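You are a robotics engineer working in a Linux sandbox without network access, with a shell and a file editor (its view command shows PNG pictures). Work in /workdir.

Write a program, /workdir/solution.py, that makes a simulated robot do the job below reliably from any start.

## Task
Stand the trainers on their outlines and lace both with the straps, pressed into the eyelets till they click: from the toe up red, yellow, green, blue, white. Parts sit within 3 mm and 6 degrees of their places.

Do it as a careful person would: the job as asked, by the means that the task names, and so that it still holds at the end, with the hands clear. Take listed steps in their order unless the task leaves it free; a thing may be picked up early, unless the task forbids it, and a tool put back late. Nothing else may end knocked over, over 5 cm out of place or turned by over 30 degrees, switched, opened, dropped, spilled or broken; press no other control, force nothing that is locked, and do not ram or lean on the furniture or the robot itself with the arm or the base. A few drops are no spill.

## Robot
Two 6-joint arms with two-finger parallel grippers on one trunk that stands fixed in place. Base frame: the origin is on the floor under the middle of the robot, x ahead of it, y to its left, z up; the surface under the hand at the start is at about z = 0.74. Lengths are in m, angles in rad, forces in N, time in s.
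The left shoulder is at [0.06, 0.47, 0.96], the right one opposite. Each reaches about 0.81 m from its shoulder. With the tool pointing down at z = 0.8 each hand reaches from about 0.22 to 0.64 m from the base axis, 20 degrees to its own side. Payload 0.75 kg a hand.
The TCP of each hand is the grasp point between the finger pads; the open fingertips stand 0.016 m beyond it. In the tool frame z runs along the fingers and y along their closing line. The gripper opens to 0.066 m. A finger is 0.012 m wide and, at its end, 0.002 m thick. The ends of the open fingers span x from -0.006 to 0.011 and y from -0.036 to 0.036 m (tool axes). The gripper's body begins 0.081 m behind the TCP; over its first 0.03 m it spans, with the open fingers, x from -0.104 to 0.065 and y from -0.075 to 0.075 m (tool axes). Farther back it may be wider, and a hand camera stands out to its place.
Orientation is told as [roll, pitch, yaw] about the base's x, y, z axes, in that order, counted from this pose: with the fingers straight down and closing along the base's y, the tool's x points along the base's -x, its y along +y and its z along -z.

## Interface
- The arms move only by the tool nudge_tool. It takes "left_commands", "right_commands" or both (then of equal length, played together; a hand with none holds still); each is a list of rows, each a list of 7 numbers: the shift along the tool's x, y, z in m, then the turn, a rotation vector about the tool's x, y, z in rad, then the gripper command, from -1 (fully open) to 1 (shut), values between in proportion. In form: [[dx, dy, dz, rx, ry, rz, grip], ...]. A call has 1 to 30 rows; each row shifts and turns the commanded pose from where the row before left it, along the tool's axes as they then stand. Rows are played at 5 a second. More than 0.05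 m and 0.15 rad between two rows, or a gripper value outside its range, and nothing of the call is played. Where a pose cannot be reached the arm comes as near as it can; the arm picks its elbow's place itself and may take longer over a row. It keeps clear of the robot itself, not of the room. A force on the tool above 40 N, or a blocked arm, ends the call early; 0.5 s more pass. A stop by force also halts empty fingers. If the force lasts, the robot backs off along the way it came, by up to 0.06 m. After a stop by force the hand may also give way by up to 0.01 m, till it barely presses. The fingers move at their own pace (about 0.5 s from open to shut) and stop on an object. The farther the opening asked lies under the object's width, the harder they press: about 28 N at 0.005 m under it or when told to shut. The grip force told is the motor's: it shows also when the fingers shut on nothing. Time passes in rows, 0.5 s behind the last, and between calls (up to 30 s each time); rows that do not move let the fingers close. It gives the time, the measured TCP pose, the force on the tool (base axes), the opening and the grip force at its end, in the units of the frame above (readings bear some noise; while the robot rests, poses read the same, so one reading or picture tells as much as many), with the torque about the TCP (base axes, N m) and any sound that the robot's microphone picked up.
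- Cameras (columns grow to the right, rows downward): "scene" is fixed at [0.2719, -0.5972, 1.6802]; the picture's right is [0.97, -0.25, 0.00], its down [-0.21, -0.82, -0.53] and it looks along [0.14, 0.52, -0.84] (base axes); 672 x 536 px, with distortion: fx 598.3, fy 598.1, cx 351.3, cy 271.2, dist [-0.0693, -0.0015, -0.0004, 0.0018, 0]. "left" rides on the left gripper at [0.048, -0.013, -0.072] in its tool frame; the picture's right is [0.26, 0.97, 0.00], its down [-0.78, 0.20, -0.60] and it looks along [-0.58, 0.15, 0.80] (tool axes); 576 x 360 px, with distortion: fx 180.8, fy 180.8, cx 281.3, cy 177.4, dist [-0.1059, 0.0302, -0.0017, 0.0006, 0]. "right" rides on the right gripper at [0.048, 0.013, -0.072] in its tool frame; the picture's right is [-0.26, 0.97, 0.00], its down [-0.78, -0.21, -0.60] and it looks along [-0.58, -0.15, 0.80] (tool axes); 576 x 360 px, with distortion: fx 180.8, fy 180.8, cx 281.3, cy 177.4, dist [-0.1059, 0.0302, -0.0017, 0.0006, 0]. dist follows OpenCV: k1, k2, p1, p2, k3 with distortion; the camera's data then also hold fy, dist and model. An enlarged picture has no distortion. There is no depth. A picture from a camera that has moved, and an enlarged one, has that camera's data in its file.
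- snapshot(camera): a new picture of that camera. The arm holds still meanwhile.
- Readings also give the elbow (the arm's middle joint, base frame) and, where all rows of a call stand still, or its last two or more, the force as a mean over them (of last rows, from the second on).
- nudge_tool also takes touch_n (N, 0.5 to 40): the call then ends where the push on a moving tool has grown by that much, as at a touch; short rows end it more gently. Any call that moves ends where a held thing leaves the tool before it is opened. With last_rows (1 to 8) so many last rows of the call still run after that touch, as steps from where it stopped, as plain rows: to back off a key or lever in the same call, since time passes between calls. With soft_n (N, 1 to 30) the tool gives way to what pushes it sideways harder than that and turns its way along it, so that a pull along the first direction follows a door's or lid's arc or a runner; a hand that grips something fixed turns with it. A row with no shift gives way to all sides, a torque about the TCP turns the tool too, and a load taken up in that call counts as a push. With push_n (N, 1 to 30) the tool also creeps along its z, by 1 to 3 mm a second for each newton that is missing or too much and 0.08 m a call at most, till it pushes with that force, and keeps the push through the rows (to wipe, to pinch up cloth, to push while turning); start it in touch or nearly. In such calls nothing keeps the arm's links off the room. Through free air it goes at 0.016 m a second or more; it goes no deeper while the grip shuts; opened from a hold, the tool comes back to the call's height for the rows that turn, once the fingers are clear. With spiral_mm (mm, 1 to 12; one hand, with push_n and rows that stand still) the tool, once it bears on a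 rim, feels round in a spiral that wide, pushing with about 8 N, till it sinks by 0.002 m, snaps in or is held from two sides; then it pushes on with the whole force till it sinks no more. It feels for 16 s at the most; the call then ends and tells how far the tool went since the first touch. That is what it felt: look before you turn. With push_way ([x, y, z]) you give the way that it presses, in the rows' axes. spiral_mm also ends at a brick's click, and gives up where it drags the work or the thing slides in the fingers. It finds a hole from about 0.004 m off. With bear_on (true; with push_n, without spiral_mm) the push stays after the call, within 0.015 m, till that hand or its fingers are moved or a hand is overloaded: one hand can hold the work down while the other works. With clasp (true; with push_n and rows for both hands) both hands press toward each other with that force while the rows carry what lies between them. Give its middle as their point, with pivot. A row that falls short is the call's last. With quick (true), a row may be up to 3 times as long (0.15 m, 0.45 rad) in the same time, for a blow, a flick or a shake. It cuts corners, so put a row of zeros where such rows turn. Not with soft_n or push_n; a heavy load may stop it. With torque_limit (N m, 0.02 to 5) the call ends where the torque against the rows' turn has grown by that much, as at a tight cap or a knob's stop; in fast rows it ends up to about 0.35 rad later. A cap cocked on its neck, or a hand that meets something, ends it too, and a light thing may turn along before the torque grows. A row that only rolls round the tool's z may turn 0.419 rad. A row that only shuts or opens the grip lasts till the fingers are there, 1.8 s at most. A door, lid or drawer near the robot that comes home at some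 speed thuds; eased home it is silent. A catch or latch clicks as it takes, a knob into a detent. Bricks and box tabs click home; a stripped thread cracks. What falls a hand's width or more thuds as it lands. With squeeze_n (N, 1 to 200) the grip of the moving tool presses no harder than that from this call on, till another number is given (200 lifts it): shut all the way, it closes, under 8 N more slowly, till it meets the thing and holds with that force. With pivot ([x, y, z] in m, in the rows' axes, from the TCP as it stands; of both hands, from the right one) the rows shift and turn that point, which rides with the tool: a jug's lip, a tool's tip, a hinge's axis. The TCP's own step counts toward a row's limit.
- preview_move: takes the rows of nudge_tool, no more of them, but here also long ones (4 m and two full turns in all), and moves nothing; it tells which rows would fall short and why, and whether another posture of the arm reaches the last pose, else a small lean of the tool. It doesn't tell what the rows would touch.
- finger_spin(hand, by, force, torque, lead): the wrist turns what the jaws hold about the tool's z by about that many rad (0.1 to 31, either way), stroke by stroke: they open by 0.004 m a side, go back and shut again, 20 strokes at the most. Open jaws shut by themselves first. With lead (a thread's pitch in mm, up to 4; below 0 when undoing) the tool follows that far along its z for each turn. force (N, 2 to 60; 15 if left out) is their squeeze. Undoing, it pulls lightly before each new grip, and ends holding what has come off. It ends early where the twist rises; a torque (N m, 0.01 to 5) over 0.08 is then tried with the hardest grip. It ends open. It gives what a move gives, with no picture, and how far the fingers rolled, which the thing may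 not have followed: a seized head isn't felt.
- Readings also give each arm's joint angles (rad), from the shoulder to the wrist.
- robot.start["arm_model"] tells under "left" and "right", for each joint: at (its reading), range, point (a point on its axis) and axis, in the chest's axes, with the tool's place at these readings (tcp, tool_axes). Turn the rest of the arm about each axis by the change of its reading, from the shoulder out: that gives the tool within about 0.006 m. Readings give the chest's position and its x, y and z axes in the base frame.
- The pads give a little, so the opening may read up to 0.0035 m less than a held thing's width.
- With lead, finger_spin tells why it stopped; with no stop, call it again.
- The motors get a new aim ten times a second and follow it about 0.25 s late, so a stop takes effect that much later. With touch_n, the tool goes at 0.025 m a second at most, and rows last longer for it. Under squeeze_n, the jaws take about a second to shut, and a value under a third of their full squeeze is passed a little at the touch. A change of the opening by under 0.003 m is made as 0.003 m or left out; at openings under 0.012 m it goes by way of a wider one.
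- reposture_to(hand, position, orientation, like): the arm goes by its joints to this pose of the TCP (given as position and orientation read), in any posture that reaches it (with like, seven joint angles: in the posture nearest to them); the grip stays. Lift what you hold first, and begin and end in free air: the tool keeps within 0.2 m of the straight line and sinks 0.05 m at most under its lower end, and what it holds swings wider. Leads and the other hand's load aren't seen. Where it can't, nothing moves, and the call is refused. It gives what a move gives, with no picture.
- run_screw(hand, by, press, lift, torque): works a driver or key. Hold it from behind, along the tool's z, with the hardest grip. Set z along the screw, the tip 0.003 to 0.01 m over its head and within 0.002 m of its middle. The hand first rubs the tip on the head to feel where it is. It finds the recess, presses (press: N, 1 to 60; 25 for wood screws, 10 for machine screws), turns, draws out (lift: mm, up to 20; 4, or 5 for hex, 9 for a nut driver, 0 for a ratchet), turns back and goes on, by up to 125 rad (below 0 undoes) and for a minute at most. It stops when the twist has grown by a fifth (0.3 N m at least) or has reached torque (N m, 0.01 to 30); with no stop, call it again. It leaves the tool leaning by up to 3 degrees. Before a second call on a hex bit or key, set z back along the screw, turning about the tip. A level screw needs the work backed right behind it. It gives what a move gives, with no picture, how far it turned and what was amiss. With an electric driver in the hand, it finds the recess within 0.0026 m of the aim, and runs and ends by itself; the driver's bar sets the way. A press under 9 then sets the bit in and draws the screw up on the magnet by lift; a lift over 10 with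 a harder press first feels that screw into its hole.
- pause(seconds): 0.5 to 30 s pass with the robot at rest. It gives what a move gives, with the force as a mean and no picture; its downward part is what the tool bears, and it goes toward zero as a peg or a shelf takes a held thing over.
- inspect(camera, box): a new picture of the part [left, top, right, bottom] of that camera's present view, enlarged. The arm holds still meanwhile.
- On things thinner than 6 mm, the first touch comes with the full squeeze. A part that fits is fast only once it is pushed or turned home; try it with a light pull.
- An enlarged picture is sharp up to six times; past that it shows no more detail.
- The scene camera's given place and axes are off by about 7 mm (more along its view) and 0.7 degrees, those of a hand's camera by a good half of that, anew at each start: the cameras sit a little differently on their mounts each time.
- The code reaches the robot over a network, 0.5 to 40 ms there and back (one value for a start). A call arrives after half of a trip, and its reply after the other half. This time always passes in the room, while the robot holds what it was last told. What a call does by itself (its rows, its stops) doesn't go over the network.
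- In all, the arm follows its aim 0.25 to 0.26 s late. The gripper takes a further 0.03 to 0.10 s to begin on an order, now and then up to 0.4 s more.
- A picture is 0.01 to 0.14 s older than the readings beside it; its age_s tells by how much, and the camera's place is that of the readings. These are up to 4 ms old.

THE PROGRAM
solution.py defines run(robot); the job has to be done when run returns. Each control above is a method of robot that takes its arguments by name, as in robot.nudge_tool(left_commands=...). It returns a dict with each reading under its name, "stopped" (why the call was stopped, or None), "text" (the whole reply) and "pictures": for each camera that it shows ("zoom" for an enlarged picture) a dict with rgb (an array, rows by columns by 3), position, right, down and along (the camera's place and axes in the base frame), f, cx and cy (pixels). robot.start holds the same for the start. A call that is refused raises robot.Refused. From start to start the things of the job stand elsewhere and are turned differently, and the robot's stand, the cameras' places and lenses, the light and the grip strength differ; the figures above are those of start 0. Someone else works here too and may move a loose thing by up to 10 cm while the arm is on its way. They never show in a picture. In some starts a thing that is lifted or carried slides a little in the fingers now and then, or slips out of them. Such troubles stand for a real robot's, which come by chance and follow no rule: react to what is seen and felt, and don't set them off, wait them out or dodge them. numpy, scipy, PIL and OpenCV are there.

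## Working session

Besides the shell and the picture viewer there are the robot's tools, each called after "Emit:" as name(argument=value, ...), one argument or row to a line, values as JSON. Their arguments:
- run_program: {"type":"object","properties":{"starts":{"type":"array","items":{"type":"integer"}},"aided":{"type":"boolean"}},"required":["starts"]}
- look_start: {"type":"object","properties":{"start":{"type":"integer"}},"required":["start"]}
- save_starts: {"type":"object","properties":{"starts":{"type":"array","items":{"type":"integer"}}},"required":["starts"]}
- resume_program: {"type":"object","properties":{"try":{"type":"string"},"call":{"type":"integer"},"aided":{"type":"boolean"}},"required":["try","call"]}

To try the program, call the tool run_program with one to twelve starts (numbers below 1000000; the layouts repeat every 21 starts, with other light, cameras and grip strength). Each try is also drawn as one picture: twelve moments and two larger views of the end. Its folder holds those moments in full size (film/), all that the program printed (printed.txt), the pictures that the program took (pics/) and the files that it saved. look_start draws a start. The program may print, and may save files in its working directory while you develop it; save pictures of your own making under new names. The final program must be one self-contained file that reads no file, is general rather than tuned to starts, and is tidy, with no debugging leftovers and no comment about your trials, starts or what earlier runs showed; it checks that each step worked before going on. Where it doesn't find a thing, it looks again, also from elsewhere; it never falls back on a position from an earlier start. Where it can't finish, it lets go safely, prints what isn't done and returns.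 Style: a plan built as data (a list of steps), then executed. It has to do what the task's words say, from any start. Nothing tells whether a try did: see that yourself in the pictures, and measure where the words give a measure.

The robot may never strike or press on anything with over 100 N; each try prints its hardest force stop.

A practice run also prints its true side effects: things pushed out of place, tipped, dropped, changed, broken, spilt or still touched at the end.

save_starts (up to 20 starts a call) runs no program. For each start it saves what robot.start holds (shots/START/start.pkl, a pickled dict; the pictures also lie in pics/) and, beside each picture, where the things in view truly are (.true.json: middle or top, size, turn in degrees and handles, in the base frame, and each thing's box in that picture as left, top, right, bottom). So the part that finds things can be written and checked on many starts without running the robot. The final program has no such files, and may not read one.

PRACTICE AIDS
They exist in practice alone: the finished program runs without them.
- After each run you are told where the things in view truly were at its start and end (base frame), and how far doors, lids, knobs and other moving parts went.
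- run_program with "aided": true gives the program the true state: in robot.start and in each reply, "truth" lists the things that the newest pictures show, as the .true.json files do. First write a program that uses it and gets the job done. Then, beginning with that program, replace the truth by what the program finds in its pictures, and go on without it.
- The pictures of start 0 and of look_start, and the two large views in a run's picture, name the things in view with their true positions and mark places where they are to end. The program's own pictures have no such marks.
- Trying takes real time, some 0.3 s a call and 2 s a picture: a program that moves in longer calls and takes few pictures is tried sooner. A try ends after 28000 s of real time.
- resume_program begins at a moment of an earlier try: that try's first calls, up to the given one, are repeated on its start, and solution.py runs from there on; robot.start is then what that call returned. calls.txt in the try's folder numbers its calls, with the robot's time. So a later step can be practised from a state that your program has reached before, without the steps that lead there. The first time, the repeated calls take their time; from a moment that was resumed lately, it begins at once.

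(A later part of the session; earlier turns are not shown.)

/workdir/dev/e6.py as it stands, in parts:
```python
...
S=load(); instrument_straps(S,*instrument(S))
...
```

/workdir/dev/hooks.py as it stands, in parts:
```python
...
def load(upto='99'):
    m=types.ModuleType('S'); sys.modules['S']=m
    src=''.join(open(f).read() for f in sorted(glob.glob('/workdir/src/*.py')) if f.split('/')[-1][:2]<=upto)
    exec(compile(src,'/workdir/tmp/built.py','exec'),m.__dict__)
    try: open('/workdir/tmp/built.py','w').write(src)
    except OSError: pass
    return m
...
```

```bash
cd /workdir; cat dev/hooks.py dev/tracer.py dev/e6.py dev/e14.py dev/ed.py; cat tmp/sum.sh tmp/log.sh tmp/calls.py tmp/mont.py; ls runs | tail -20; df -h /workdir | tail -1
```

```text
"""development hooks: save pictures with overlays, log moves"""
import sys,glob,types,pickle,time,cv2,numpy as np
np.set_printoptions(precision=4,suppress=True,linewidth=200)
def load(upto='99'):
    m=types.ModuleType('S'); sys.modules['S']=m
    src=''.join(open(f).read() for f in sorted(glob.glob('/workdir/src/*.py')) if f.split('/')[-1][:2]<=upto)
    exec(compile(src,'/workdir/tmp/built.py','exec'),m.__dict__)
    try: open('/workdir/tmp/built.py','w').write(src)
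    except OSError: pass
    return m
N=[0]
def overlay(S,pic,items,name,save=True):
    im=pic.rgb[...,::-1].copy()
    for shape,where in items:
        P,n=shape.outline(pic,where)
        uv=pic.project(S.carry(where,P))
        for u in uv[pic.shows(uv)]: cv2.circle(im,tuple((u*8).astype(int)),5,(255,0,255),-1,cv2.LINE_AA,3)
    N[0]+=1
    if save: cv2.imwrite(f'o{N[0]:03d}_{name}.jpg',im,[1,90])
    return im
def six(S,a,b):
    d=S.between(a,b); return f'{(d[:3]*1e3).round(1)} {np.degrees(d[3:]).round(1)}'
def truthT(S,t,flip=1):
    R=S.rot(S.Z*np.radians(t['yaw']))@(S.rot(S.X*flip*np.pi/2) if t['tilt']>45 else np.eye(3))
    return S.pose(R,np.array(t['centre'])-R@[0,0,.0032])
class Rec:
    """records every call; optionally replays the first n calls of an earlier record"""
    def __init__(s,robot,replay=None,n=0):
        s.robot=robot; s.out=open('rec.pkl','wb'); s.k=0; s.n=n; s.Refused=getattr(robot,'Refused',Exception)
        s.old=read_rec(replay) if replay else None
        s.start=unpack(s.old[0][2]) if replay else robot.start
        s.put('start',{},s.start)
    def put(s,name,kw,r):
        if 'pictures' in r: r=dict(r,pictures={c:dict(p,rgb=cv2.imencode('.png',p['rgb'],[cv2.IMWRITE_PNG_COMPRESSION,1])[1]) for c,p in r['pictures'].items()})
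        pickle.dump((name,kw,r),s.out); s.out.flush()
    def __getattr__(s,name):
        def call(**kw):
            s.k+=1
            if s.k<=s.n:
                assert s.old[s.k][0]==name,(s.k,name,s.old[s.k][0]); pickle.dump(s.old[s.k],s.out); return unpack(s.old[s.k][2])
            r=getattr(s.robot,name)(**kw); s.put(name,kw,r); return r
        return call
def unpack(r):
    return dict(r,pictures={c:dict(p,rgb=cv2.imdecode(p['rgb'],1)) for c,p in r['pictures'].items()}) if 'pictures' in r else r
def read_rec(path):
    out=[]; f=open(path if path.endswith('.pkl') else f'/workdir/runs/{path}/rec.pkl','rb')
    while True:
        try: out.append(pickle.load(f))
        except (EOFError,pickle.UnpicklingError): return out
def plot(series,size=(260,200),title=''):
    """series: list of (x,y,bgr)"""
    im=np.full((size[1],size[0],3),255,np.uint8); xs=np.concatenate([s[0] for s in series]); ys=np.concatenate([s[1] for s in series])
    fx=lambda x:(10+(np.array(x)-xs.min())/(np.ptp(xs)+1e-9)*(size[0]-20)).astype(int); fy=lambda y:(size[1]-15-(np.array(y)-ys.min())/(np.ptp(ys)+1e-9)*(size[1]-35)).astype(int)
    cv2.line(im,(int(fx(0)),0),(int(fx(0)),999),(200,)*3); cv2.line(im,(0,int(fy(0))),(999,int(fy(0))),(200,)*3)
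    for x,y,c in series:
        for u,v in zip(fx(x),fy(y)): cv2.circle(im,(int(u),int(v)),2,c,-1)
    cv2.putText(im,f'{title} y {ys.min():.1f}..{ys.max():.1f}',(2,11),0,.38,(0,0,0)); cv2.putText(im,f'x {xs.min():.1f}..{xs.max():.1f}',(2,size[1]-3),0,.38,(0,0,0)); cv2.rectangle(im,(0,0),(size[0]-1,size[1]-1),(0,0,0))
    return im
sys.path.insert(0,'/workdir/tmp')
from mont import mont

def guarded(f):
    def g(*a,**k):
        import traceback
        try: f(*a,**k)
        except Exception: print(traceback.format_exc())
        print('\n'*2500)
    return g
"""wrap the program's functions to log and draw what they do"""
from hooks import *
def instrument(S,save=True):
    T=[0.0]
    def wrap(owner,name,after):
        f=getattr(owner,name)
        def g(*a,**k):
            try: r=f(*a,**k)
            except S.Failed as e: print(f'{T[0]:.0f}s',name,'FAILED',e); raise
            try: m=after(r,*a,**k)
            except Exception as e: m='(tracer: %r)'%e
            if m: print(f'{T[0]:.0f}s',name,m,flush=True)
            return r
        setattr(owner,name,g)
    def note(r,a,reply):
        T[0]=reply['t']
        if reply.get('stopped') or reply.get('heard'): return f"{a.name} {reply.get('heard','')} {(reply['stopped'] or '')[:90]} F {a.force}"
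    wrap(S.Arm,'note',note)
    LOG=[]
    def fol(r,a,path,*x,**k):
        LOG.append((a.name,np.array(path),a.aim.copy(),a.joints.copy(),a.lag.copy(),x,k,a.opening)); 
        if save and len(LOG)%10==0: pickle.dump(LOG,open('moves.pkl','wb'))
    wrap(S.Arm,'follow',fol)
    def ov(p,items,name):
        if save: overlay(S,p,items,f'{T[0]:03.0f}s_{name}')
    wrap(S,'find_fingers',lambda r,a:f'{a.name} {r} {(a.mount[:3,3]*1e3).round(1)}')
    def sv(r,robot):
        if save: N[0]+=1; cv2.imwrite(f'o{N[0]:03d}_scene.jpg',r.rgb[...,::-1]); pickle.dump(dict(rgb=r.rgb,f=r.f,cx=r.centre[0],cy=r.centre[1],pose=r.pose,hidden=r.hidden),open(f'scene{N[0]:03d}.pkl','wb'))
    wrap(S,'survey',sv)
    wrap(S,'spot_board',lambda r,p:'None' if r is None else f'{r[:2,3]} {np.degrees(S.yaw_of(r)):.1f}')
    wrap(S,'fit_eyelets',lambda r,p,e,*a,**k:ov(p,[(e,r.pose)],f'eye{r.support*100:.0f}_{r.count}'))
    def lo(r,a,O,Tt):
        if not Tt: ov(O[-1].picture,[(S.Outline(a.side>0),O[-1].pose)],'outline')
        else: return f'{np.degrees(a.offsets).round(1)} {r[:3,3]} {np.degrees(S.yaw_of(r)):.1f} n={len(O)}'
    wrap(S,'learn_offsets',lo)
    wrap(S.Trainer,'find',lambda r,t:six(S,t.place,t.pose))
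    wrap(S.Trainer,'take',lambda r,t:f'{r} w{t.arm.opening} {t.arm.reply[t.arm.name+"_finger_force"]}N '+six(S,t.pose@t.grasp,t.arm.tip))
    wrap(S.Trainer,'carry_to',lambda r,t,w,*a,**k:f'{r} z{(w[2,3]-t.place[2,3])*1e3:.0f} '+six(S,w,t.pose)+' grip '+six(S,t.pose@t.grasp,t.arm.tip))
    return wrap,ov

def gname(S,g):
    z=g.held[:3,2]; y=g.held[:3,1]
    kind='fork' if g in S.FORKS else 'band' if g.width<.004 else 'ends' if abs(y[0])>.9 else 'hgt' if abs(y[2])>.9 else 'wid'
    return f"{'L' if g.laces else 'S'}-{kind} slant{np.degrees(np.arctan2(-z[1],-z[2])):.0f} lean{np.degrees(np.arcsin(z[0])):.0f} flip{np.sign(y.sum()):.0f} askew{np.degrees(S.angle(g.held,g.tip)):.0f}"
def where(S,p): return f'{p[:3,3].round(3)} yaw{np.degrees(S.yaw_of(p)):.0f} up{p[:3,2].round(2)}'
def instrument_straps(S,wrap,ov):
    last={'g':S.GRASPS[0]}
    init=S.Fit.__init__
    def finit(f,picture,shape,stuff,*a,**k):
        init(f,picture,shape,stuff,*a,**k)
        if stuff in S.COLOURS:
            if last.get('fit') is None or last['fit'].picture is not picture or f.support>=last['fit'].support: last['fit']=f
    S.Fit.__init__=finit
    def show(s,name):
        f=last.pop('fit',None)
        if f is None: return 'nofit'
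        h=f.picture.hidden; f.picture.hidden=0*h
        ov(f.picture,[(s.solid,f.pose)],f'{s.colour}_{name}{f.support*100:.0f}'); f.picture.hidden=h
        return f'sup {f.support:.2f}/{f.count}'
    wrap(S.Strap,'scene_hints',lambda r,s,a:(last.pop('fit',0),f'{s.name} {[list(p[:2].round(3)) for p in r[:4]]}'.replace('np.float64',''))[1])
    wrap(S,'has_ends',lambda r,*a:None if r else 'False')
    wrap(S.Strap,'confirm',lambda r,s,p,g:f'{r} {show(s,"seek")} '+where(S,s.pose if r else g[0]))
    wrap(S.Strap,'seek_near',lambda r,s,p,*a:None if r else f'False {p.round(3)}')
    pinch=S.Strap.pinch
    def pin(s,g):
        last['g']=g; k=s.kerbs.intrusion(S.carry(s.pose@g.tip,S.FINGER_ENDS[g.width]))*1e3 if s.kerbs else -99
        print(f'   grasp {gname(S,g)} trouble {s.trouble(s.pose@g.tip):.2f} kerb {k:.1f} jams {s.jams}'); return pinch(s,g)
    S.Strap.pinch=pin
    wrap(S.Strap,'track',lambda r,s:f'{r} {show(s,"track")} '+six(S,s.pose@last["g"].tip,s.arm.tip))
    def hold(r,s,*a,**k):
        last['h']=f'{r is not None} w{s.arm.opening*1e3:.1f} {show(s,"hold")} '+six(S,S.inverse(last["g"].held),S.inverse(s.held))
        if 'also' not in k: return last['h']
    wrap(S.Strap,'check_hold',hold)
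    wrap(S.Arm,'is_free',lambda r,a,t,*x:None if r else f'False {where(S,t)}')
    wrap(S.Arm,'ease',lambda r,a,w,s:f'{w[2]*1e3:.0f} -> {r*1e3:.1f}' if abs(w[0])+abs(w[1])==0 else None)
    for n in ('pinch','lift','lever','is_fast'): wrap(S.Strap,n,lambda r,s,*g:f'{r} w{s.arm.opening*1e3:.1f}')
    wrap(S.Strap,'put_aside',lambda r,s:f'{r} {where(S,s.pose)}')
    wrap(S.Strap,'measure',lambda r,s:'None' if r is None else f'{(r[:3]*1e3).round(1)} {np.degrees(r[3:]).round(1)} {"shoe" if s.eyelets_seen else "BLIND"} '+six(S,s.trainer.place,s.trainer.pose)+' hold '+last['h'])
    for n in ('thread','press'): wrap(S.Strap,n,lambda r,s,*a:f'{r} '+six(S,s.seat,s.arm.tip@S.inverse(s.held))+f' F{s.arm.force}')
    def seated(r,s):
        f=last.get('fit'); return f'{s.colour} {r} '+six(S,s.seat,f.pose)+' '+show(s,'seated')
    wrap(S.Strap,'is_seated',seated)
import sys,os,copy,ctypes; sys.path.insert(0,'/workdir/dev'); ctypes.CDLL('libc.so.6').mallopt(-3,1<<20)
from hooks import *; from tracer import *
S=load(); instrument_straps(S,*instrument(S))
S.Picture.__getstate__=lambda p:dict(p.__dict__,layers={})
def attach(c,robot):
    c.robot=robot
    for a in c.arms.values(): a.robot=robot
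def checkpoint(c,k,task=()):
    robot=c.robot; r=robot.pause(seconds=0.5)
    attach(c,None); pickle.dump((c,k),open(f'ck{k:02d}_call{robot.k}_t{r["t"]:.2f}.pkl','wb')); attach(c,robot)
    print('== checkpoint',k,'call',robot.k,'t',r['t'],*task,flush=True); return r['t']
class Stop(BaseException): pass
def attempt(f,*a):
    import traceback
    try: f(*a)
    except S.Failed as e: print('ATTEMPT FAILED',e); return str(e)
    except Exception as e: print('ATTEMPT Error',traceback.format_exc()[-900:]); return repr(e)
S.attempt=attempt
note=S.Arm.note
def capped(a,r):
    note(a,r)
    if r['t']>LIMIT[0]: raise Stop
S.Arm.note=capped; LIMIT=[1e9]
def resume(robot):
    if robot.start['t']==0: return S.Cell(Rec(robot)),0
    fs=sorted(glob.glob('/workdir/runs/*/ck*_t*.pkl'),key=lambda f:(round(abs(float(f.split('_t')[-1][:-4])-robot.start['t']),2),f))
    print('resuming from',fs[0],robot.start['t']); c,k=pickle.load(open(fs[0],'rb')); attach(c,Rec(robot)); c.robot.k=int(fs[0].split('call')[1].split('_')[0])
    return c,k
@guarded
def run(robot,upto=99,step_limit=330):
    c,k=resume(robot); t=robot.start['t']
    try:
        for i,task in enumerate(S.PLAN[:upto]):
            if i<k: continue
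            LIMIT[0]=t+step_limit; problem=S.carry_out(c,*task)
            if problem:
                print('STEP FAILED',task,problem)
                if task[0]!='inspect': break
            t=checkpoint(c,i+1,task)
    except Stop: print('STEP FAILED: too long',task)
    LIMIT[0]=1e9; c.survey(); import resource; u=resource.getrusage(0); print('RSS MB',u.ru_maxrss//1024,'cpu',u.ru_utime)
from e6 import *
def tru(robot,name):
    r=robot.snapshot(camera='right'); tr=r['truth']; tr=tr['things'] if isinstance(tr,dict) else tr
    print('   >',name,[(t['name'][:8],t['centre'],t['yaw'],t['tilt']) for t in tr if t['centre'][2]>.8 and t['centre'][1]<-.03 and 'tongue' not in t['name']],flush=True)
def go(robot,rows,name):
    r=robot.nudge_tool(right_commands=rows); print(r['t'],r['right_position'],r['right_contact_force'],r.get('heard',''),r['stopped']); tru(robot,name)
@guarded
def run(robot):
    R=read_rec('035_start8'); tru(robot,'start')
    if robot.start['t']>290:
        for row in R[264][1]['right_commands']: go(robot,[row],'down')
    else:
        for k in range(4): go(robot,[[-.0045,.0008,-.0040,0,0,0,1]],'up')
def sub(p,*pairs):
    p='/workdir/'+p; s=open(p).read()
    for a,b in pairs:
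        assert s.count(a)==1,(p,a,s.count(a)); s=s.replace(a,b)
    open(p,'w').write(s)
def cut(p,a,b,new):
    p='/workdir/'+p; s=open(p).read(); i=s.index(a); j=s.index(b,i) if b else len(s); open(p,'w').write(s[:i]+new+s[j:])
#!/bin/bash
for r in "$@"; do echo "## $r"; grep -v '^$' /workdir/runs/$r/printed.txt | grep -E 'FAILED|False|stopped|None$|thud|RSS|Error|resuming' | grep -v 'press None\|find_fingers' | sed 's/  */ /g; s/\[ /[/g; s/ \]/]/g; s/the force on the tool passed its limit at 40 N (the readings/40N/' | cut -c1-130; done
#!/bin/bash
# log.sh run from to : lines between checkpoints
grep -v '^$' /workdir/runs/$1/printed.txt | sed -n "/checkpoint $2 /,/checkpoint $3 /p" | sed 's/  */ /g; s/\[ /[/g; s/ \]/]/g; s/the force on the tool passed its limit at 40 N (the readings/40N/' | cut -c1-${4:-200}
import sys; sys.path.insert(0,'/workdir/dev')
from hooks import *
R=read_rec(sys.argv[1]); t0,t1=float(sys.argv[2]),float(sys.argv[3]); full=len(sys.argv)>4
for i,(n,k,r) in enumerate(R):
    if n!='inspect' and t0<=r.get('t',-1)<=t1:
        a='left' if 'left_commands' in k else 'right'; rows=np.array(k.get(a+'_commands',[[0]*7]))
        print(i,r['t'],a,len(rows),(rows[:,:3].sum(0)*1e3).round(1),'g%.2f'%rows[-1,6],r[a+'_position'],'w',r[a+'_gripper_width'],r[a+'_finger_force'],'F',r[a+'_contact_force'],r.get('heard',''),r['stopped'] or '',r[a+'_joint angles'] if full else '')
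        if full: print('    ',[l[:300] for l in r['text'].split('\n') if not l.startswith(('left_','right_','t:','chest'))])
import sys,cv2,numpy as np
def mont(files,out,cols=2,scale=1.0):
    ims=[cv2.imread(f) if isinstance(f,str) else f for f in files]
    ims=[cv2.resize(i,None,fx=scale,fy=scale,interpolation=cv2.INTER_AREA if scale<1 else cv2.INTER_CUBIC) for i in ims]
    h=max(i.shape[0] for i in ims);w=max(i.shape[1] for i in ims)
    rows=(len(ims)+cols-1)//cols
    M=np.zeros((rows*h,cols*w,3),np.uint8)
    for k,i in enumerate(ims):
        M[k//cols*h:k//cols*h+i.shape[0],k%cols*w:k%cols*w+i.shape[1]]=i
    cv2.imwrite(out,M)
if __name__=='__main__':
    mont(sys.argv[4:],sys.argv[1],int(sys.argv[2]),float(sys.argv[3]))
031_start5
031_start8
032_start14
032_start18
032_start35
032_start39
033_start18
033_start39
034_start18
034_start39
035_start18
035_start21
035_start22
035_start33
035_start34
035_start4
035_start5
035_start8
036_start8
037_start8
/dev/vda        252G   16G   67G  19% /
```

```bash
cd /workdir; python3 -c "
import json
d=json.load(open('shots/0/pics/000_scene.true.json'))
print({k:(v if k!='things' else len(v)) for k,v in d.items()})
for t in d['things']: print({k:v for k,v in t.items() if k not in ('box',)})
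"; ls shots; ls runs/035_start21 | grep -v '^o[0-9]' | head -50; ls runs/035_start21/film
```

```text
{'time_s': 0.0, 'things': 16}
{'name': 'washed left trainer', 'centre': [0.566, -0.241, 0.801], 'size': [0.112, 0.305, 0.122], 'yaw': 89.0, 'tilt': 0, 'foot_top_z': [0.74, 0.862]}
{'name': 'washed right trainer', 'centre': [0.59, 0.174, 0.801], 'size': [0.112, 0.305, 0.122], 'yaw': 87.0, 'tilt': 0, 'foot_top_z': [0.74, 0.862]}
{'name': 'red lace strap', 'centre': [0.525, -0.363, 0.757], 'size': [0.056, 0.009, 0.024], 'yaw': -90.0, 'tilt': 0, 'foot_top_z': [0.745, 0.769]}
{'name': 'yellow lace strap', 'centre': [0.605, -0.363, 0.757], 'size': [0.061, 0.009, 0.024], 'yaw': -90.0, 'tilt': 0, 'foot_top_z': [0.745, 0.769]}
{'name': 'green lace strap', 'centre': [0.697, -0.355, 0.744], 'size': [0.063, 0.009, 0.024], 'yaw': -44.0, 'tilt': 90, 'foot_top_z': [0.74, 0.749]}
{'name': 'blue lace strap', 'centre': [0.339, -0.15, 0.744], 'size': [0.064, 0.009, 0.024], 'yaw': -175.0, 'tilt': 90, 'foot_top_z': [0.74, 0.749]}
{'name': 'white lace strap', 'centre': [0.356, -0.347, 0.744], 'size': [0.067, 0.009, 0.024], 'yaw': 43.0, 'tilt': 90, 'foot_top_z': [0.74, 0.749]}
{'name': 'red lace strap', 'centre': [0.286, 0.176, 0.744], 'size': [0.056, 0.009, 0.024], 'yaw': -124.0, 'tilt': 90, 'foot_top_z': [0.74, 0.749]}
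{'name': 'green lace strap', 'centre': [0.307, 0.299, 0.744], 'size': [0.063, 0.009, 0.024], 'yaw': -9.0, 'tilt': 90, 'foot_top_z': [0.74, 0.749]}
{'name': 'blue lace strap', 'centre': [0.485, 0.303, 0.757], 'size': [0.064, 0.009, 0.024], 'yaw': -90.0, 'tilt': 0, 'foot_top_z': [0.745, 0.769]}
{'name': 'white lace strap', 'centre': [0.386, 0.144, 0.744], 'size': [0.067, 0.009, 0.024], 'yaw': -74.0, 'tilt': 90, 'foot_top_z': [0.74, 0.749]}
{'name': 'tongue of the washed left trainer', 'centre': [0.568, -0.243, 0.828], 'handles': [[0.614, -0.244, 0.858]], 'moves': 'turns', 'axis': [-0.01, -1.0, 0.0], 'pivot': [0.517, -0.243, 0.804], 'now': -0.0, 'shut_open': [0.0, 50.0]}
{'name': 'tongue of the washed right trainer', 'centre': [0.592, 0.175, 0.828], 'handles': [[0.638, 0.173, 0.858]], 'moves': 'turns', 'axis': [-0.06, -1.0, 0.0], 'pivot': [0.542, 0.179, 0.804], 'now': -0.0, 'shut_open': [0.0, 50.0]}
{'name': 'pleated air filter', 'centre': [0.435, -0.53, 0.75], 'size': [0.056, 0.042, 0.02], 'yaw': -90.0, 'tilt': 0, 'foot_top_z': [0.74, 0.76]}
{'name': 'cartridge cap', 'centre': [0.6, -0.457, 0.753], 'size': [0.042, 0.042, 0.027], 'yaw': -90.0, 'tilt': 0, 'foot_top_z': [0.74, 0.767]}
{'name': 'filter grille', 'centre': [0.518, -0.53, 0.747], 'size': [0.065, 0.051, 0.015], 'yaw': -90.0, 'tilt': 0, 'foot_top_z': [0.74, 0.755]}
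0
1
10
11
12
13
14
15
16
17
18
19
2
3
4
5
6
7
8
9
calls.txt
ck01_call4_t4.20.pkl
ck02_call16_t12.90.pkl
ck03_call33_t30.20.pkl
ck04_call62_t55.70.pkl
ck05_call80_t78.70.pkl
ck06_call113_t104.70.pkl
ck07_call125_t113.60.pkl
ck08_call174_t167.60.pkl
ck09_call229_t240.50.pkl
ck10_call264_t282.50.pkl
ck11_call318_t353.50.pkl
ck12_call350_t396.00.pkl
ck13_call383_t435.10.pkl
ck14_call438_t518.40.pkl
ck15_call498_t593.20.pkl
ck16_call554_t676.40.pkl
ck17_call597_t729.60.pkl
ck18_call606_t740.70.pkl
ck19_call615_t751.60.pkl
film
film.png
moves.pkl
pics
printed.txt
rec.pkl
scene001.pkl
scene052.pkl
scene257.pkl
solution.py
00_0s.png
01_28s.png
02_68s.png
03_91s.png
04_137s.png
05_173s.png
06_245s.png
07_304s.png
08_423s.png
09_529s.png
10_696s.png
11_758s.png
```

View /workdir/start0/pics/000_scene.png

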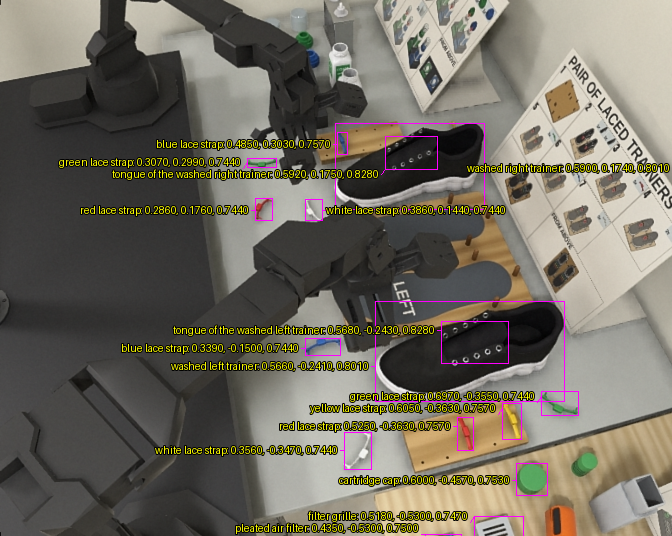

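```bash
cd /workdir; python3 -c "
import cv2
im=cv2.imread('runs/035_start21/film.png'); print(im.shape)
h=im.shape[0]
cv2.imwrite('tmp/v.png',im[int(h*0.55):])
"; tail -5 runs/035_start21/calls.txt; grep -v '^$' runs/035_start21/printed.txt | grep -E 'find |is_seated' | cut -c1-150
```

```text
(1000, 1280, 3)
622 757.5 s inspect
623 757.7 s inspect
624 757.8 s inspect
625 758.0 s inspect
626 758.1 s inspect
28s find [   5.9 -144.6  -13.7] [-0.1  0.2 -1. ]
31s find [   6.2 -144.5  -13.4] [-0.1  0.  -1. ]
54s find [-1.4 -1.3 -2.1] [-0.3  0.1  0.1]
76s find [ 30.9 136.7 -13.8] [ 0.1  0.  -3.3]
80s find [ 31.4 136.3 -13.9] [-0.3 -0.1 -3.6]
103s find [ 0.9 -2.  -3. ] [-0.3 -0.3 -0.2]
739s is_seated red True [-0.3 -0.1 -0.9] [ 0.8  0.4 -1.3] sup 0.67/141
739s is_seated yellow True [-0.3 -0.3 -0.8] [ 0.4  0.4 -1. ] sup 0.86/184
739s is_seated green True [-0.3 -0.5 -0.9] [-0.2  0.4 -1. ] sup 0.96/211
739s is_seated blue True [-0.3 -0.5 -0.7] [-0.5  0.2 -0.7] sup 0.96/205
739s is_seated white True [-0.1  0.4  0.2] [-0.9 -0.5  0.8] sup 0.94/198
750s is_seated red True [-0.4 -0.9 -0.5] [ 0.5 -0.2  1.5] sup 0.97/207
750s is_seated yellow True [-0.2 -1.  -0.5] [ 0.2 -0.3  1.5] sup 0.96/206
750s is_seated green True [-0.1 -1.3 -0.6] [ 0.  -0.3  1.6] sup 0.96/214
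750s is_seated blue True [ 0.1 -1.7 -0.9] [ 0.2 -0.2  0.9] sup 0.96/192
750s is_seated white True [ 0.3 -1.9 -1.1] [ 0.  -0.5  0.9] sup 0.84/175
```

View /workdir/tmp/v.png

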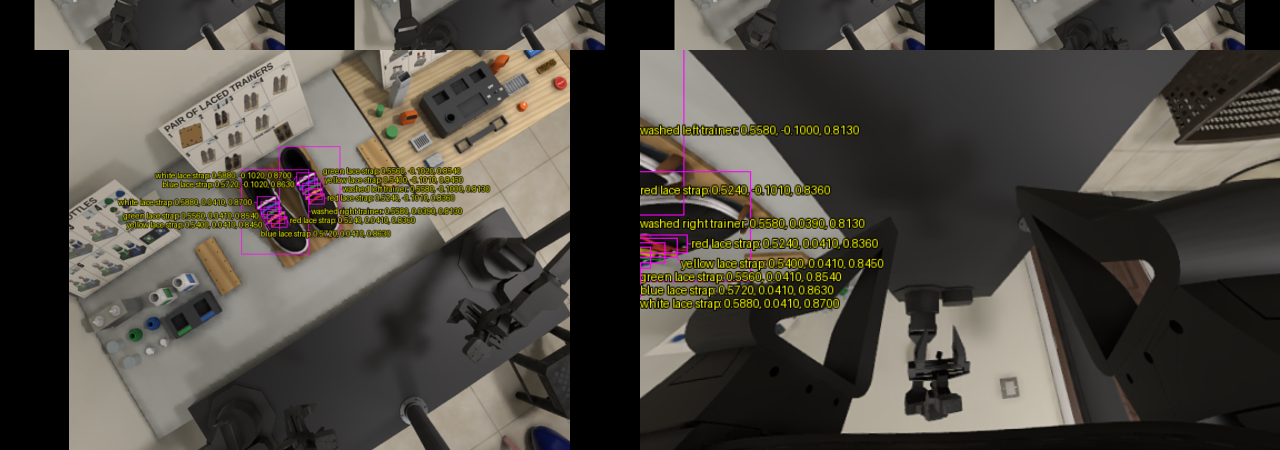

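```bash
cd /workdir; tmp/log.sh 035_start8 7 8 170 | tail -14; echo ....; tmp/log.sh 035_start8 9 10 170 | tail -22; echo; grep -v '^$' runs/037_start8/printed.txt | cut -c1-260
```

```text
172s check_hold True w14.7 sup 0.98/273 [-0.1 -1.3 -0.7] [-2.9 0.1 0.3]
172s lift True w14.7
180s measure [-1.5 9.5 23.3] [-2.9 -0.5 1.6] shoe [-0.9 -0.6 -2.9] [-0. 0.2 0.1] hold True w14.7 sup 0.95/212 [-0.2 -4. -0.4] [-6.1 -0.8 2.]
181s measure [-0.5 4.1 16.6] [0. 0.2 -0.] shoe [-1.1 -0.3 -3.] [0.1 0.3 0.2] hold True w14.7 sup 0.92/220 [-0.2 -4. -0.3] [-6. -0.8 2.1]
183s measure [0.5 -0.7 13.1] [-0.2 -0.3 -0.2] shoe [-0.8 -0.4 -2.7] [0.1 0.1 0.2] hold True w14.7 sup 0.91/216 [-0.2 -4. -0.3] [-6. -0.8 2.]
185s measure [0.1 -0.6 1.2] [-1.7 0.2 -0.7] shoe [-0.8 -0.4 -2.8] [0.1 -0. 0.4] hold True w14.7 sup 0.81/198 [-0.2 -4.3 -0.2] [-7.7 -0.6 1.4]
187s note right snap F [2.3 2.2 14.7]
188s press None [-0.1 -0.5 0.2] [-1.8 0.4 -0.4] F[1.4 1.9 -1.5]
189s ease 8 -> 1.8
189s measure [-0. -0.9 0.2] [-1.6 0. -0.9] shoe [-2.9 -2.9 -1.1] [-0.3 0.2 0.4] hold True w14.7 sup 0.80/198 [0.1 -4.5 -0.2] [-7.9 -1.2 1.2]
190s ease -3 -> 2.0
190s is_fast True w14.7
194s thread True [-1.7 20.1 16.4] [-1.6 0.3 -0.8] F[12.1 12.9 -6.4]
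== checkpoint 8 call 186 t 194.7 lace left red
....
282s confirm True sup 0.84/105 [0.604 -0.374 0.755] yaw89 up[-0.02 -0.04 1.]
 grasp L-ends slant46 lean0 flip1 askew0 trouble 0.05 kerb -7.8 jams 0
287s track True sup 0.82/225 [0.9 -0.2 -46.7] [-2.2 -1.2 1.1]
288s track True sup 0.82/226 [-0.8 2.5 -23.4] [-0.5 -0.2 -0.]
290s track True sup 0.80/223 [-0.4 0.6 -12.7] [-0.5 -0.2 0.2]
292s pinch True w14.7
294s ease 30 -> 30.7
294s check_hold True w14.7 sup 0.96/292 [-0.1 2.7 -1.4] [1. -0.1 -0.]
294s lift True w14.7
297s measure [-1.7 9.5 24.5] [-1.5 0.2 0.4] shoe [-2.8 -2.3 -2.8] [0.1 0.1 0.3] hold True w14.7 sup 0.97/234 [-0.1 2.9 -1.3] [-0.3 -0.3 0.6]
299s measure [-0.2 5.7 17.2] [0.2 0.4 0.4] shoe [-3.1 -2.2 -2.7] [0.2 0.3 0.3] hold True w14.7 sup 0.94/246 [-0.2 3. -1.3] [-0.2 -0.5 0.8]
300s measure [-0.8 0.3 11.5] [0.2 -0. -0.2] shoe [-2.7 -2.3 -2.6] [0.1 0.2 0.4] hold True w14.7 sup 0.93/246 [-0.2 3.1 -1.2] [-0.1 -0.5 0.9]
303s note right pop F [0. 1.2 7.5]
303s measure [0.3 -1.1 1.3] [-0.6 0.4 -0.5] shoe [-3.1 -2.5 -2.7] [0.2 0.1 0.5] hold True w14.7 sup 0.86/225 [-0.1 3. -1.2] [-0.6 -0.2 0.3]
305s note right snap F [1.6 0.4 15.]
306s press None [-0.1 -1. -0.3] [-0.8 0.4 -0.4] F[-5.2 -4.6 -1.9]
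307s ease 8 -> 0.7
307s measure [-0.1 -1. -0.2] [-1.7 0. -0.4] shoe [-3.1 -3. -2.] [0.2 0. 0.3] hold True w14.7 sup 0.82/211 [0. 2.7 -1.1] [-2.1 -0.8 0.6]
308s ease -2 -> 0.7
308s is_fast True w14.7
311s thread True [-0.2 15.4 17.4] [-1.5 0. -0.6] F[13.1 13.5 -6.5]
== checkpoint 10 call 275 t 312.1 lace left yellow

   > start [('washed l', [0.558, -0.098, 0.813], 90.0, 0), ('red lace', [0.524, -0.1, 0.836], 89.0, 0), ('yellow l', [0.54, -0.101, 0.857], -90.0, 1), ('leaflet', [0.833, -0.073, 0.882], -93.0, 0)]
301.7 [0.5338, -0.1087, 0.8739] [1.4, 2.6, 4.6]  None
   > down [('washed l', [0.558, -0.098, 0.813], 90.0, 0), ('red lace', [0.524, -0.1, 0.836], 89.0, 0), ('yellow l', [0.54, -0.102, 0.855], -90.0, 1), ('leaflet', [0.833, -0.073, 0.882], -93.0, 0)]
302.5 [0.5335, -0.1087, 0.8705] [-0.4, 0.8, 5.2]  None
   > down [('washed l', [0.558, -0.098, 0.813], 90.0, 0), ('red lace', [0.524, -0.1, 0.836], 89.0, 0), ('yellow l', [0.54, -0.102, 0.852], -90.0, 1), ('leaflet', [0.833, -0.073, 0.882], -93.0, 0)]
303.3 [0.5334, -0.1083, 0.8675] [-0.7, 0.0, 4.5] pop None
   > down [('washed l', [0.558, -0.098, 0.813], 90.0, 0), ('red lace', [0.513, -0.1, 0.829], 91.0, 95), ('yellow l', [0.539, -0.101, 0.849], -90.0, 1), ('leaflet', [0.833, -0.073, 0.882], -93.0, 0)]
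304.1 [0.5335, -0.1077, 0.8659] [2.2, 2.4, 5.3]  None
   > down [('washed l', [0.558, -0.099, 0.813], 90.0, 0), ('red lace', [0.512, -0.101, 0.829], 91.0, 95), ('yellow l', [0.54, -0.101, 0.847], -90.0, 1), ('leaflet', [0.833, -0.073, 0.882], -93.0, 0)]
304.8 [0.534, -0.1076, 0.8649] [-0.4, -0.6, 6.9]  None
   > down [('washed l', [0.558, -0.099, 0.813], 90.0, 0), ('red lace', [0.512, -0.101, 0.829], 91.0, 95), ('yellow l', [0.54, -0.101, 0.846], -90.0, 1), ('leaflet', [0.833, -0.073, 0.882], -93.0, 0)]
305.6 [0.534, -0.1075, 0.8648] [-1.3, -1.2, 7.0]  None
   > down [('washed l', [0.558, -0.099, 0.813], 90.0, 0), ('red lace', [0.512, -0.101, 0.829], 91.0, 95), ('yellow l', [0.54, -0.101, 0.846], -90.0, 1), ('leaflet', [0.833, -0.073, 0.882], -93.0, 0)]
```

```bash
cd /workdir; for r in runs/0{18,19,20,21,35}_*; do grep -v '^$' $r/printed.txt | grep -B3 -A1 ' pop' | sed 's/  */ /g' | cut -c1-150 | sed "s|^|${r#runs/} |"; done 2>/dev/null | head -70
```

```text
019_start0 228s note left snap F [-1.4 0.4 14. ]
019_start0 228s press None [ 0. -0.7 -1. ] [-2.5 -0.2 0.6] F[-1.4 0.4 14. ]
019_start0 229s thread True [-0.2 -0.4 -0.8] [-2.5 -0.2 0.6] F[-5.3 7.9 1. ]
019_start0 231s note left pop F [-6.5 11.7 0.3]
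019_start0 232s is_seated False [-0.2 1.1 0.4] [-3. 0.9 0.4] sup 0.17/42
019_start2 136s note right snap F [ 1.1 1.9 17.5]
019_start2 136s press None [ 0.7 0.6 -0.8] [-0.2 0.7 -0.8] F[ 1.1 1.9 17.5]
019_start2 136s thread True [ 0.1 1.3 -0.4] [-0. 0.7 -1.1] F[ -7.1 -10.7 -2.5]
019_start2 138s note right pop F [-4.9 -8.3 -2.3]
019_start2 139s is_seated True [0.2 1. 1.9] [-2.8 -0.2 0.3] sup 0.82/195
021_start21 192s measure [-0. -0.5 1.7] [-2.2 -0.3 0.7] shoe [ 1. -1.1 -3.3] [-0.1 -0. -0.1] hold True w14.7 sup 0.79/205 [ 0.1 0.4 -0.3] [-3.7 -0.4 -1.3]
021_start21 195s note left snap F [ 2.2 -0.7 18.1]
021_start21 195s press None [ 0.3 -0.3 -0.3] [-2.1 -0.3 0.9] F[ 2.2 -0.7 18.1]
021_start21 198s note left pop F [-2.8 4.5 -0.4]
021_start21 205s note left stopped in row 2 (left hand): the force on the tool passed its limit at 40 N (the readings F [-1.8 2. 0.8]
021_start21 --
021_start21 273s measure [0.2 0.1 3.2] [-0.8 0.2 -0.6] shoe [-0.1 1.4 -2.3] [ 0.6 -0.5 -0.1] hold True w14.7 sup 0.70/188 [-0.2 1.8 0.7] [ 7.3 -1. 2.8]
021_start21 276s note right snap F [ 4.4 6.5 16.5]
021_start21 276s press None [-0.4 0.7 -0.1] [-0.7 0.3 -0.5] F[ 4.4 6.5 16.5]
021_start21 278s note right pop F [-3. -3.8 0.9]
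021_start21 281s note right snap F [ 8.5 11.3 11.3]
021_start21 --
021_start21 439s measure [-1.9 5.7 17.9] [-0.1 0.3 0.8] shoe [ 0.4 1.3 -2.1] [ 0.4 -0.3 -0.6] hold True w14.7 sup 0.84/216 [ 0.1 -0.5 -0.9] [-1.3 -1.4 1.4]
021_start21 441s measure [-1.3 1.6 11.6] [-1.7 -0.3 0.7] shoe [ 0.6 1.3 -2.1] [ 0.5 -0.5 -0.5] hold True w14.7 sup 0.76/208 [ 0. 0. -0.6] [-3.2 -1.9 2.3]
021_start21 442s measure [ 0.4 0.1 10.6] [-1.1 0.1 0. ] shoe [ 0.9 1.1 -2.3] [ 0.4 -0.5 -0.5] hold True w14.7 sup 0.81/222 [ 0.1 0.2 -0.4] [-4.2 -1.6 1.9]
021_start21 444s note right pop F [-13.4 -11.4 8.4]
021_start21 444s measure [ 2.3 -0.7 5.4] [-0.4 0.3 -0.2] shoe [ 1.2 1.2 -2.5] [ 0.5 -0.5 -0.4] hold True w14.7 sup 0.77/230 [ 0. 0.3 -0.4] [-4.1 -1. 1.6]
021_start21 --
021_start21 648s measure [-0.4 -0.9 1.3] [-4. -0.1 0.4] shoe [ 2.2 -1.5 -3.2] [-0.2 -0.7 -0.1] hold True w14.7 sup 0.79/231 [ 0. -2.7 -0.6] [-6.4 0.6 -1.1]
021_start21 650s note left snap F [ 2.1 -2.2 13.7]
021_start21 650s press None [ 0.1 -1.1 0. ] [-3.6 -0.1 0.9] F[ 2.1 -2.2 13.7]
021_start21 653s note left pop F [-6.2 8. -1.1]
021_start21 660s note left stopped in row 2 (left hand): the force on the tool passed its limit at 40 N (the readings F [-3.8 5. 0.4]
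021_start24 351s measure [ 0.3 -0.2 2.4] [-0.6 0.8 -0.6] shoe [ 1.7 1.9 -2.7] [ 0.7 -0.4 0.2] hold True w14.8 sup 0.73/209 [-0.2 1.4 0.1] [ 7. -0.9 2.9]
021_start24 353s note right snap F [-1.4 1. 14.4]
021_start24 353s press None [-0.2 -0.3 0.1] [-0.5 0.7 -0.7] F[-1.4 1. 14.4]
021_start24 355s note right pop F [-4.6 -5.1 -0.2]
021_start24 358s note right snap F [ 4.4 4.7 11.8]
021_start25 466s measure [-0.3 -0.5 2.2] [ 0.1 -0.3 0.3] shoe [ 1.9 -0.6 -2.1] [-0.3 -0.5 0.3] hold True w15.0 sup 0.73/216 [ 0.2 0.7 -0.4] [-2. 0.8 -2.5]
021_start25 467s note left snap F [-7.3 9.5 10.7]
021_start25 467s press None [ 0.2 -0.2 0.1] [ 0.2 -0.5 0.3] F[-7.3 9.5 10.7]
021_start25 469s note left pop F [-6. 9.9 2.8]
021_start25 474s note left stopped in row 2 (left hand): the force on the tool passed its limit at 40 N (the readings F [-0.4 -0.2 0.1]
021_start25 --
021_start25 522s measure [-0.2 -1. 1.2] [-2.2 -0.1 0.4] shoe [ 2.8 -0.5 -1.7] [-0.4 -0.5 0.3] hold True w15.0 sup 0.72/220 [ 0.1 0. -0.4] [-3.9 0.3 -1.3]
021_start25 524s note left snap F [-7.3 8.9 12.8]
021_start25 524s press None [ 0.3 -0.8 0. ] [-2. -0.1 0.7] F[-7.3 8.9 12.8]
021_start25 526s note left pop F [-2. 1.1 4.9]
021_start25 533s note left stopped in row 2 (left hand): the force on the tool passed its limit at 40 N (the readings F [-1.7 1.8 0.4]
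021_start33 337s measure [-0.8 -0.2 4. ] [2.3 0.3 0.6] shoe [ 1.4 -0. -2.9] [-0.1 -0.3 0.8] hold True w14.8 sup 0.64/181 [ 0.2 1.2 -1.1] [-2.1 0.6 -2.7]
021_start33 339s note left snap F [-3.4 3.4 14.4]
021_start33 339s press None [ 0.3 -0.2 -0.2] [2.8 0.4 0.7] F[-3.4 3.4 14.4]
021_start33 341s note left pop F [ 3.6 -6.7 2.4]
021_start33 349s note left stopped in row 2 (left hand): the force on the tool passed its limit at 40 N (the readings F [-12.9 17.2 -0.6]
021_start33 --
021_start33 550s measure [-0.3 -1. 2.2] [-0.9 -0.3 0.9] shoe [ 0.8 0.5 -2.7] [-0.1 -0.3 0.8] hold True w14.8 sup 0.76/207 [ 0.1 -0.9 0.4] [-4.6 -0.4 -1.1]
021_start33 552s note left snap F [-9.9 14.4 11.7]
021_start33 552s press None [ 0.1 -0.5 -0.2] [-0.6 -0.4 1. ] F[-9.9 14.4 11.7]
021_start33 554s note left pop F [-5. 8.1 3.2]
021_start33 561s note left stopped in row 2 (left hand): the force on the tool passed its limit at 40 N (the readings F [-7.7 11.6 0.1]
021_start34 360s press None [-0.2 7.7 -9.5] [ 2.1 0.6 -1.2] F[-2.6 -5.3 0.5]
021_start34 364s measure [-1. 7.9 12.5] [-13.5 1.3 -1. ] shoe [ 2.1 0.2 -1.9] [ 0.2 -0.5 -0.4] hold True w15.1 sup 0.43/120 [-0.8 0.7 -3. ] [-18.4 0.4 2.3]
021_start34 364s thread False [-1. 7.9 12.5] [-13.5 1.3 -1. ] F[14. 18.1 -9.9]
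021_start34 376s note right pop F [2.2 1.4 5.5]
021_start34 377s check_hold True w15.1 sup 0.58/175 [-1.1 -3.7 -5.5] [-13.9 -2.1 1.3]
035_start8 297s measure [-1.7 9.5 24.5] [-1.5 0.2 0.4] shoe [-2.8 -2.3 -2.8] [0.1 0.1 0.3] hold True w14.7 sup 0.97/234 [-0.1 2.9 -1.3] [-0.3 -0.3 0.6]
035_start8 299s measure [-0.2 5.7 17.2] [0.2 0.4 0.4] shoe [-3.1 -2.2 -2.7] [0.2 0.3 0.3] hold True w14.7 sup 0.94/246 [-0.2 3. -1.3] [-0.2 -0.5 0.8]
035_start8 300s measure [-0.8 0.3 11.5] [ 0.2 -0. -0.2] shoe [-2.7 -2.3 -2.6] [0.1 0.2 0.4] hold True w14.7 sup 0.93/246 [-0.2 3.1 -1.2] [-0.1 -0.5 0.9]
035_start8 303s note right pop F [0. 1.2 7.5]
035_start8 303s measure [ 0.3 -1.1 1.3] [-0.6 0.4 -0.5] shoe [-3.1 -2.5 -2.7] [0.2 0.1 0.5] hold True w14.7 sup 0.86/225 [-0.1 3. -1.2] [-0.6 -0.2 0.3]
```

```bash
cd /workdir; cat > dev/e15.py <<'E'
from e6 import *
def tru(robot):
    r=robot.snapshot(camera='right'); tr=r['truth']; tr=tr['things'] if isinstance(tr,dict) else tr
    return [(t['name'][:3],t['centre'],t.get('tilt',t.get('now'))) for t in tr if t['centre'][2]>.8 and t['centre'][1]<-.03 and 'leaf' not in t['name']]
@guarded
def run(robot):
    n=len(glob.glob('/workdir/tmp/e15_*')); open(f'/workdir/tmp/e15_{n}','w')
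    Rm=S.Rotation.from_euler('xyz',robot.start['right_orientation']).as_matrix()@S.AT_REST
    def go(ways,look=True):
        r=robot.nudge_tool(right_commands=[[*map(float,Rm.T@np.array(w)*1e-3),0,0,0,1] for w in ways])
        print(r['t'],r['right_position'],r['right_contact_force'],r.get('heard',''),r['stopped'] or '',tru(robot) if look else '',flush=True)
    print('exp',n)
    if n==0:
        go([[0,0,12],[16,3,0],[0,0,0]])
        for k in range(4):
            go([[0,0,-3]]*5+[[0,0,0]]); go([[0,0,5]]*3+[[0,0,0]],False)
    if n==1:
        for k in range(6): go([[0,0,-.25]]*10)
    if n==2:
        go([[1,.8,0],[0,0,0]])
        for k in range(5): go([[0,0,-3]])
    if n==3:
        go([[-3,0,0],[0,0,0]])
        for k in range(5): go([[0,0,-3]])
E
cat > solution.py <<'E'
import sys; sys.path.insert(0,'/workdir/dev'); import e15
def run(robot): e15.run(robot)
E
rm -f tmp/e15_*
```

```text
(no output)
```

Emit:
resume_program(
  try="035_start8",
  call=263,
  aided=true,
)

```text
start 8: the program ran to its end; ended at 314 s after 14 calls; force stops 0; side effects: tr yellow left is still touched; picture: runs/038_start8/film.png
truly, at the start (base frame, m): washed left trainer middle [0.575, -0.244, 0.801], turned 93.0 degrees; washed right trainer middle [0.56, 0.186, 0.801], turned 90.0 degrees; yellow lace strap middle [0.605, -0.363, 0.757], turned -90.0 degrees; green lace strap middle [0.445, -0.363, 0.757], turned -90.0 degrees; blue lace strap middle [0.295, -0.263, 0.744], turned 7.0 degrees; white lace strap middle [0.332, -0.173, 0.744], turned 120.0 degrees; red lace strap middle [0.302, 0.11, 0.744], turned -96.0 degrees; yellow lace strap middle [0.351, 0.099, 0.744], turned -88.0 degrees; green lace strap middle [0.68, 0.296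, 0.744], turned -154.0 degrees; blue lace strap middle [0.469, 0.275, 0.757], turned -172.0 degrees; white lace strap middle [0.325, 0.299, 0.744], turned 130.0 degrees; tongue of the washed right trainer middle [0.562, 0.187, 0.828], turned to -0.0 degrees (shut 0.0, open 50.0); tongue of the washed left trainer middle [0.577, -0.246, 0.828], turned to -0.0 degrees (shut 0.0, open 50.0); blue foam bottle middle [0.53, 0.415, 0.793], turned -90.0 degrees
truly, at the end (base frame, m): washed left trainer middle [0.56, -0.098, 0.813], turned 90.0 degrees; washed right trainer middle [0.558, 0.038, 0.813], turned 90.0 degrees; red lace strap middle [0.515, -0.1, 0.829], turned 90.0 degrees; yellow lace strap middle [0.556, -0.098, 0.858], turned -91.0 degrees; blue lace strap middle [0.295, -0.263, 0.744], turned 7.0 degrees; white lace strap middle [0.332, -0.173, 0.744], turned 120.0 degrees; red lace strap middle [0.524, 0.039, 0.836], turned 90.0 degrees; yellow lace strap middle [0.351, 0.099, 0.744], turned -88.0 degrees; green lace strap middle [0.68, 0.296, 0.744], turned -154.0 degrees; blue lace strap middle [0.469, 0.275, 0.757], turned -172.0 degrees; white lace strap middle [0.325, 0.299, 0.744], turned 130.0 degrees; tongue of the washed left trainer middle [0.562, -0.1, 0.84], turned to -0.0 degrees (shut 0.0, open 50.0); tongue of the washed right trainer middle [0.56, 0.039, 0.84], turned to -0.0 degrees (shut 0.0, open 50.0); leaflet middle [0.833, -0.073, 0.882], turned -93.0 degrees; cartridge cap middle [0.6, -0.457, 0.753], turned -90.0 degrees; scent cartridge middle [0.685, -0.46, 0.765], turned -90.0 degrees
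truly, parts that move: tongue of the washed right trainer turns from 0 (shut) to 50 (open) degrees: -0 at the start, -0 to -0 on the way, -0 at the end; tongue of the washed left trainer turns from 0 (shut) to 50 (open) degrees: -0 at the start, -0 to -0 on the way, -0 at the end
```

```bash
cd /workdir; grep -v '^$' runs/038_start8/printed.txt | cut -c1-260
```

```text
exp 0
301.7 [0.5498, -0.1032, 0.8879] [-13.9, -14.8, 1.7]   [('was', [0.558, -0.098, 0.813], 0), ('red', [0.524, -0.1, 0.836], 0), ('yel', [0.556, -0.097, 0.869], 1), ('ton', [0.56, -0.101, 0.84], -0.0)]
303.5 [0.5515, -0.1031, 0.8791] [-7.9, -5.9, 7.8] pop  [('was', [0.559, -0.098, 0.813], 0), ('red', [0.514, -0.1, 0.829], 96), ('yel', [0.557, -0.097, 0.86], 1), ('ton', [0.561, -0.1, 0.84], -0.0)]
305.0 [0.5499, -0.1037, 0.878] [-2.8, -3.8, -1.4]   
306.7 [0.5523, -0.1029, 0.8792] [1.0, 4.4, 8.4]   [('was', [0.559, -0.098, 0.813], 0), ('red', [0.514, -0.1, 0.829], 96), ('yel', [0.558, -0.096, 0.861], 1), ('ton', [0.561, -0.1, 0.84], -0.0)]
308.1 [0.5501, -0.1042, 0.8779] [-4.6, -5.1, -1.3]   
309.8 [0.5525, -0.1029, 0.8792] [-0.9, 1.7, 8.6]   [('was', [0.56, -0.098, 0.813], 0), ('red', [0.514, -0.1, 0.829], 96), ('yel', [0.558, -0.096, 0.861], 1), ('ton', [0.561, -0.1, 0.84], -0.0)]
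311.2 [0.5498, -0.1038, 0.8774] [-2.0, -2.6, -2.1]   
312.9 [0.5521, -0.1025, 0.8784] [1.4, 5.6, 7.4]   [('was', [0.56, -0.098, 0.813], 0), ('red', [0.515, -0.1, 0.829], 96), ('yel', [0.558, -0.096, 0.86], 2), ('ton', [0.562, -0.1, 0.84], -0.0)]
314.3 [0.55, -0.1044, 0.877] [-2.1, -0.8, -1.6]   
```

```bash
cd /workdir; python3 - <<'E'
import sys; sys.path.insert(0,'dev'); from ed import *
cut('dev/e15.py','    if n==2:',None,'''    if n==2:
        go([[0,0,30],[0,0,0],[0,45,0],[0,45,0],[16,45,0],[0,0,0]])
        for k in range(2):
            go([[0,0,-4]]*10+[[0,0,0]]); go([[0,0,8]]*5+[[0,0,0]],False)
        go([[0,-45,0],[0,-45,0],[0,-45,0],[0,0,0]])
        go([[0,0,-1]]*30); go([[0,0,-1]]*10)
''')
E
```

```text
(no output)
```

Emit:
resume_program(
  try="035_start8",
  call=263,
  aided=true,
)

```text
start 8: the program ran to its end; ended at 316 s after 12 calls; force stops 0; side effects: tr yellow left is still touched; picture: runs/039_start8/film.png
truly, at the start (base frame, m): washed left trainer middle [0.575, -0.244, 0.801], turned 93.0 degrees; washed right trainer middle [0.56, 0.186, 0.801], turned 90.0 degrees; yellow lace strap middle [0.605, -0.363, 0.757], turned -90.0 degrees; green lace strap middle [0.445, -0.363, 0.757], turned -90.0 degrees; blue lace strap middle [0.295, -0.263, 0.744], turned 7.0 degrees; white lace strap middle [0.332, -0.173, 0.744], turned 120.0 degrees; red lace strap middle [0.302, 0.11, 0.744], turned -96.0 degrees; yellow lace strap middle [0.351, 0.099, 0.744], turned -88.0 degrees; green lace strap middle [0.68, 0.296, 0.744], turned -154.0 degrees; blue lace strap middle [0.469, 0.275, 0.757], turned -172.0 degrees; white lace strap middle [0.325, 0.299, 0.744], turned 130.0 degrees; tongue of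 the washed right trainer middle [0.562, 0.187, 0.828], turned to -0.0 degrees (shut 0.0, open 50.0); tongue of the washed left trainer middle [0.577, -0.246, 0.828], turned to -0.0 degrees (shut 0.0, open 50.0); blue foam bottle middle [0.53, 0.415, 0.793], turned -90.0 degrees
truly, at the end (base frame, m): washed left trainer middle [0.56, -0.097, 0.813], turned 90.0 degrees; washed right trainer middle [0.558, 0.038, 0.813], turned 90.0 degrees; red lace strap middle [0.514, -0.098, 0.829], turned 90.0 degrees; yellow lace strap middle [0.543, -0.099, 0.851], turned -90.0 degrees; blue lace strap middle [0.295, -0.263, 0.744], turned 7.0 degrees; white lace strap middle [0.332, -0.173, 0.744], turned 120.0 degrees; red lace strap middle [0.524, 0.039, 0.836], turned 90.0 degrees; yellow lace strap middle [0.351, 0.099, 0.744], turned -88.0 degrees; green lace strap middle [0.68, 0.296, 0.744], turned -154.0 degrees; blue lace strap middle [0.469, 0.275, 0.757], turned -172.0 degrees; white lace strap middle [0.325, 0.299, 0.744], turned 130.0 degrees; tongue of the washed left trainer middle [0.562, -0.099, 0.84], turned to -0.0 degrees (shut 0.0, open 50.0); tongue of the washed right trainer middle [0.56, 0.039, 0.84], turned to -0.0 degrees (shut 0.0, open 50.0); leaflet middle [0.833, -0.073, 0.882], turned -93.0 degrees; cartridge cap middle [0.6, -0.457, 0.753], turned -90.0 degrees; scent cartridge middle [0.685, -0.46, 0.765], turned -90.0 degrees
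truly, parts that move: tongue of the washed right trainer turns from 0 (shut) to 50 (open) degrees: -0 at the start, -0 to -0 on the way, -0 at the end; tongue of the washed left trainer turns from 0 (shut) to 50 (open) degrees: -0 at the start, -0 to -0 on the way, -0 at the end
```

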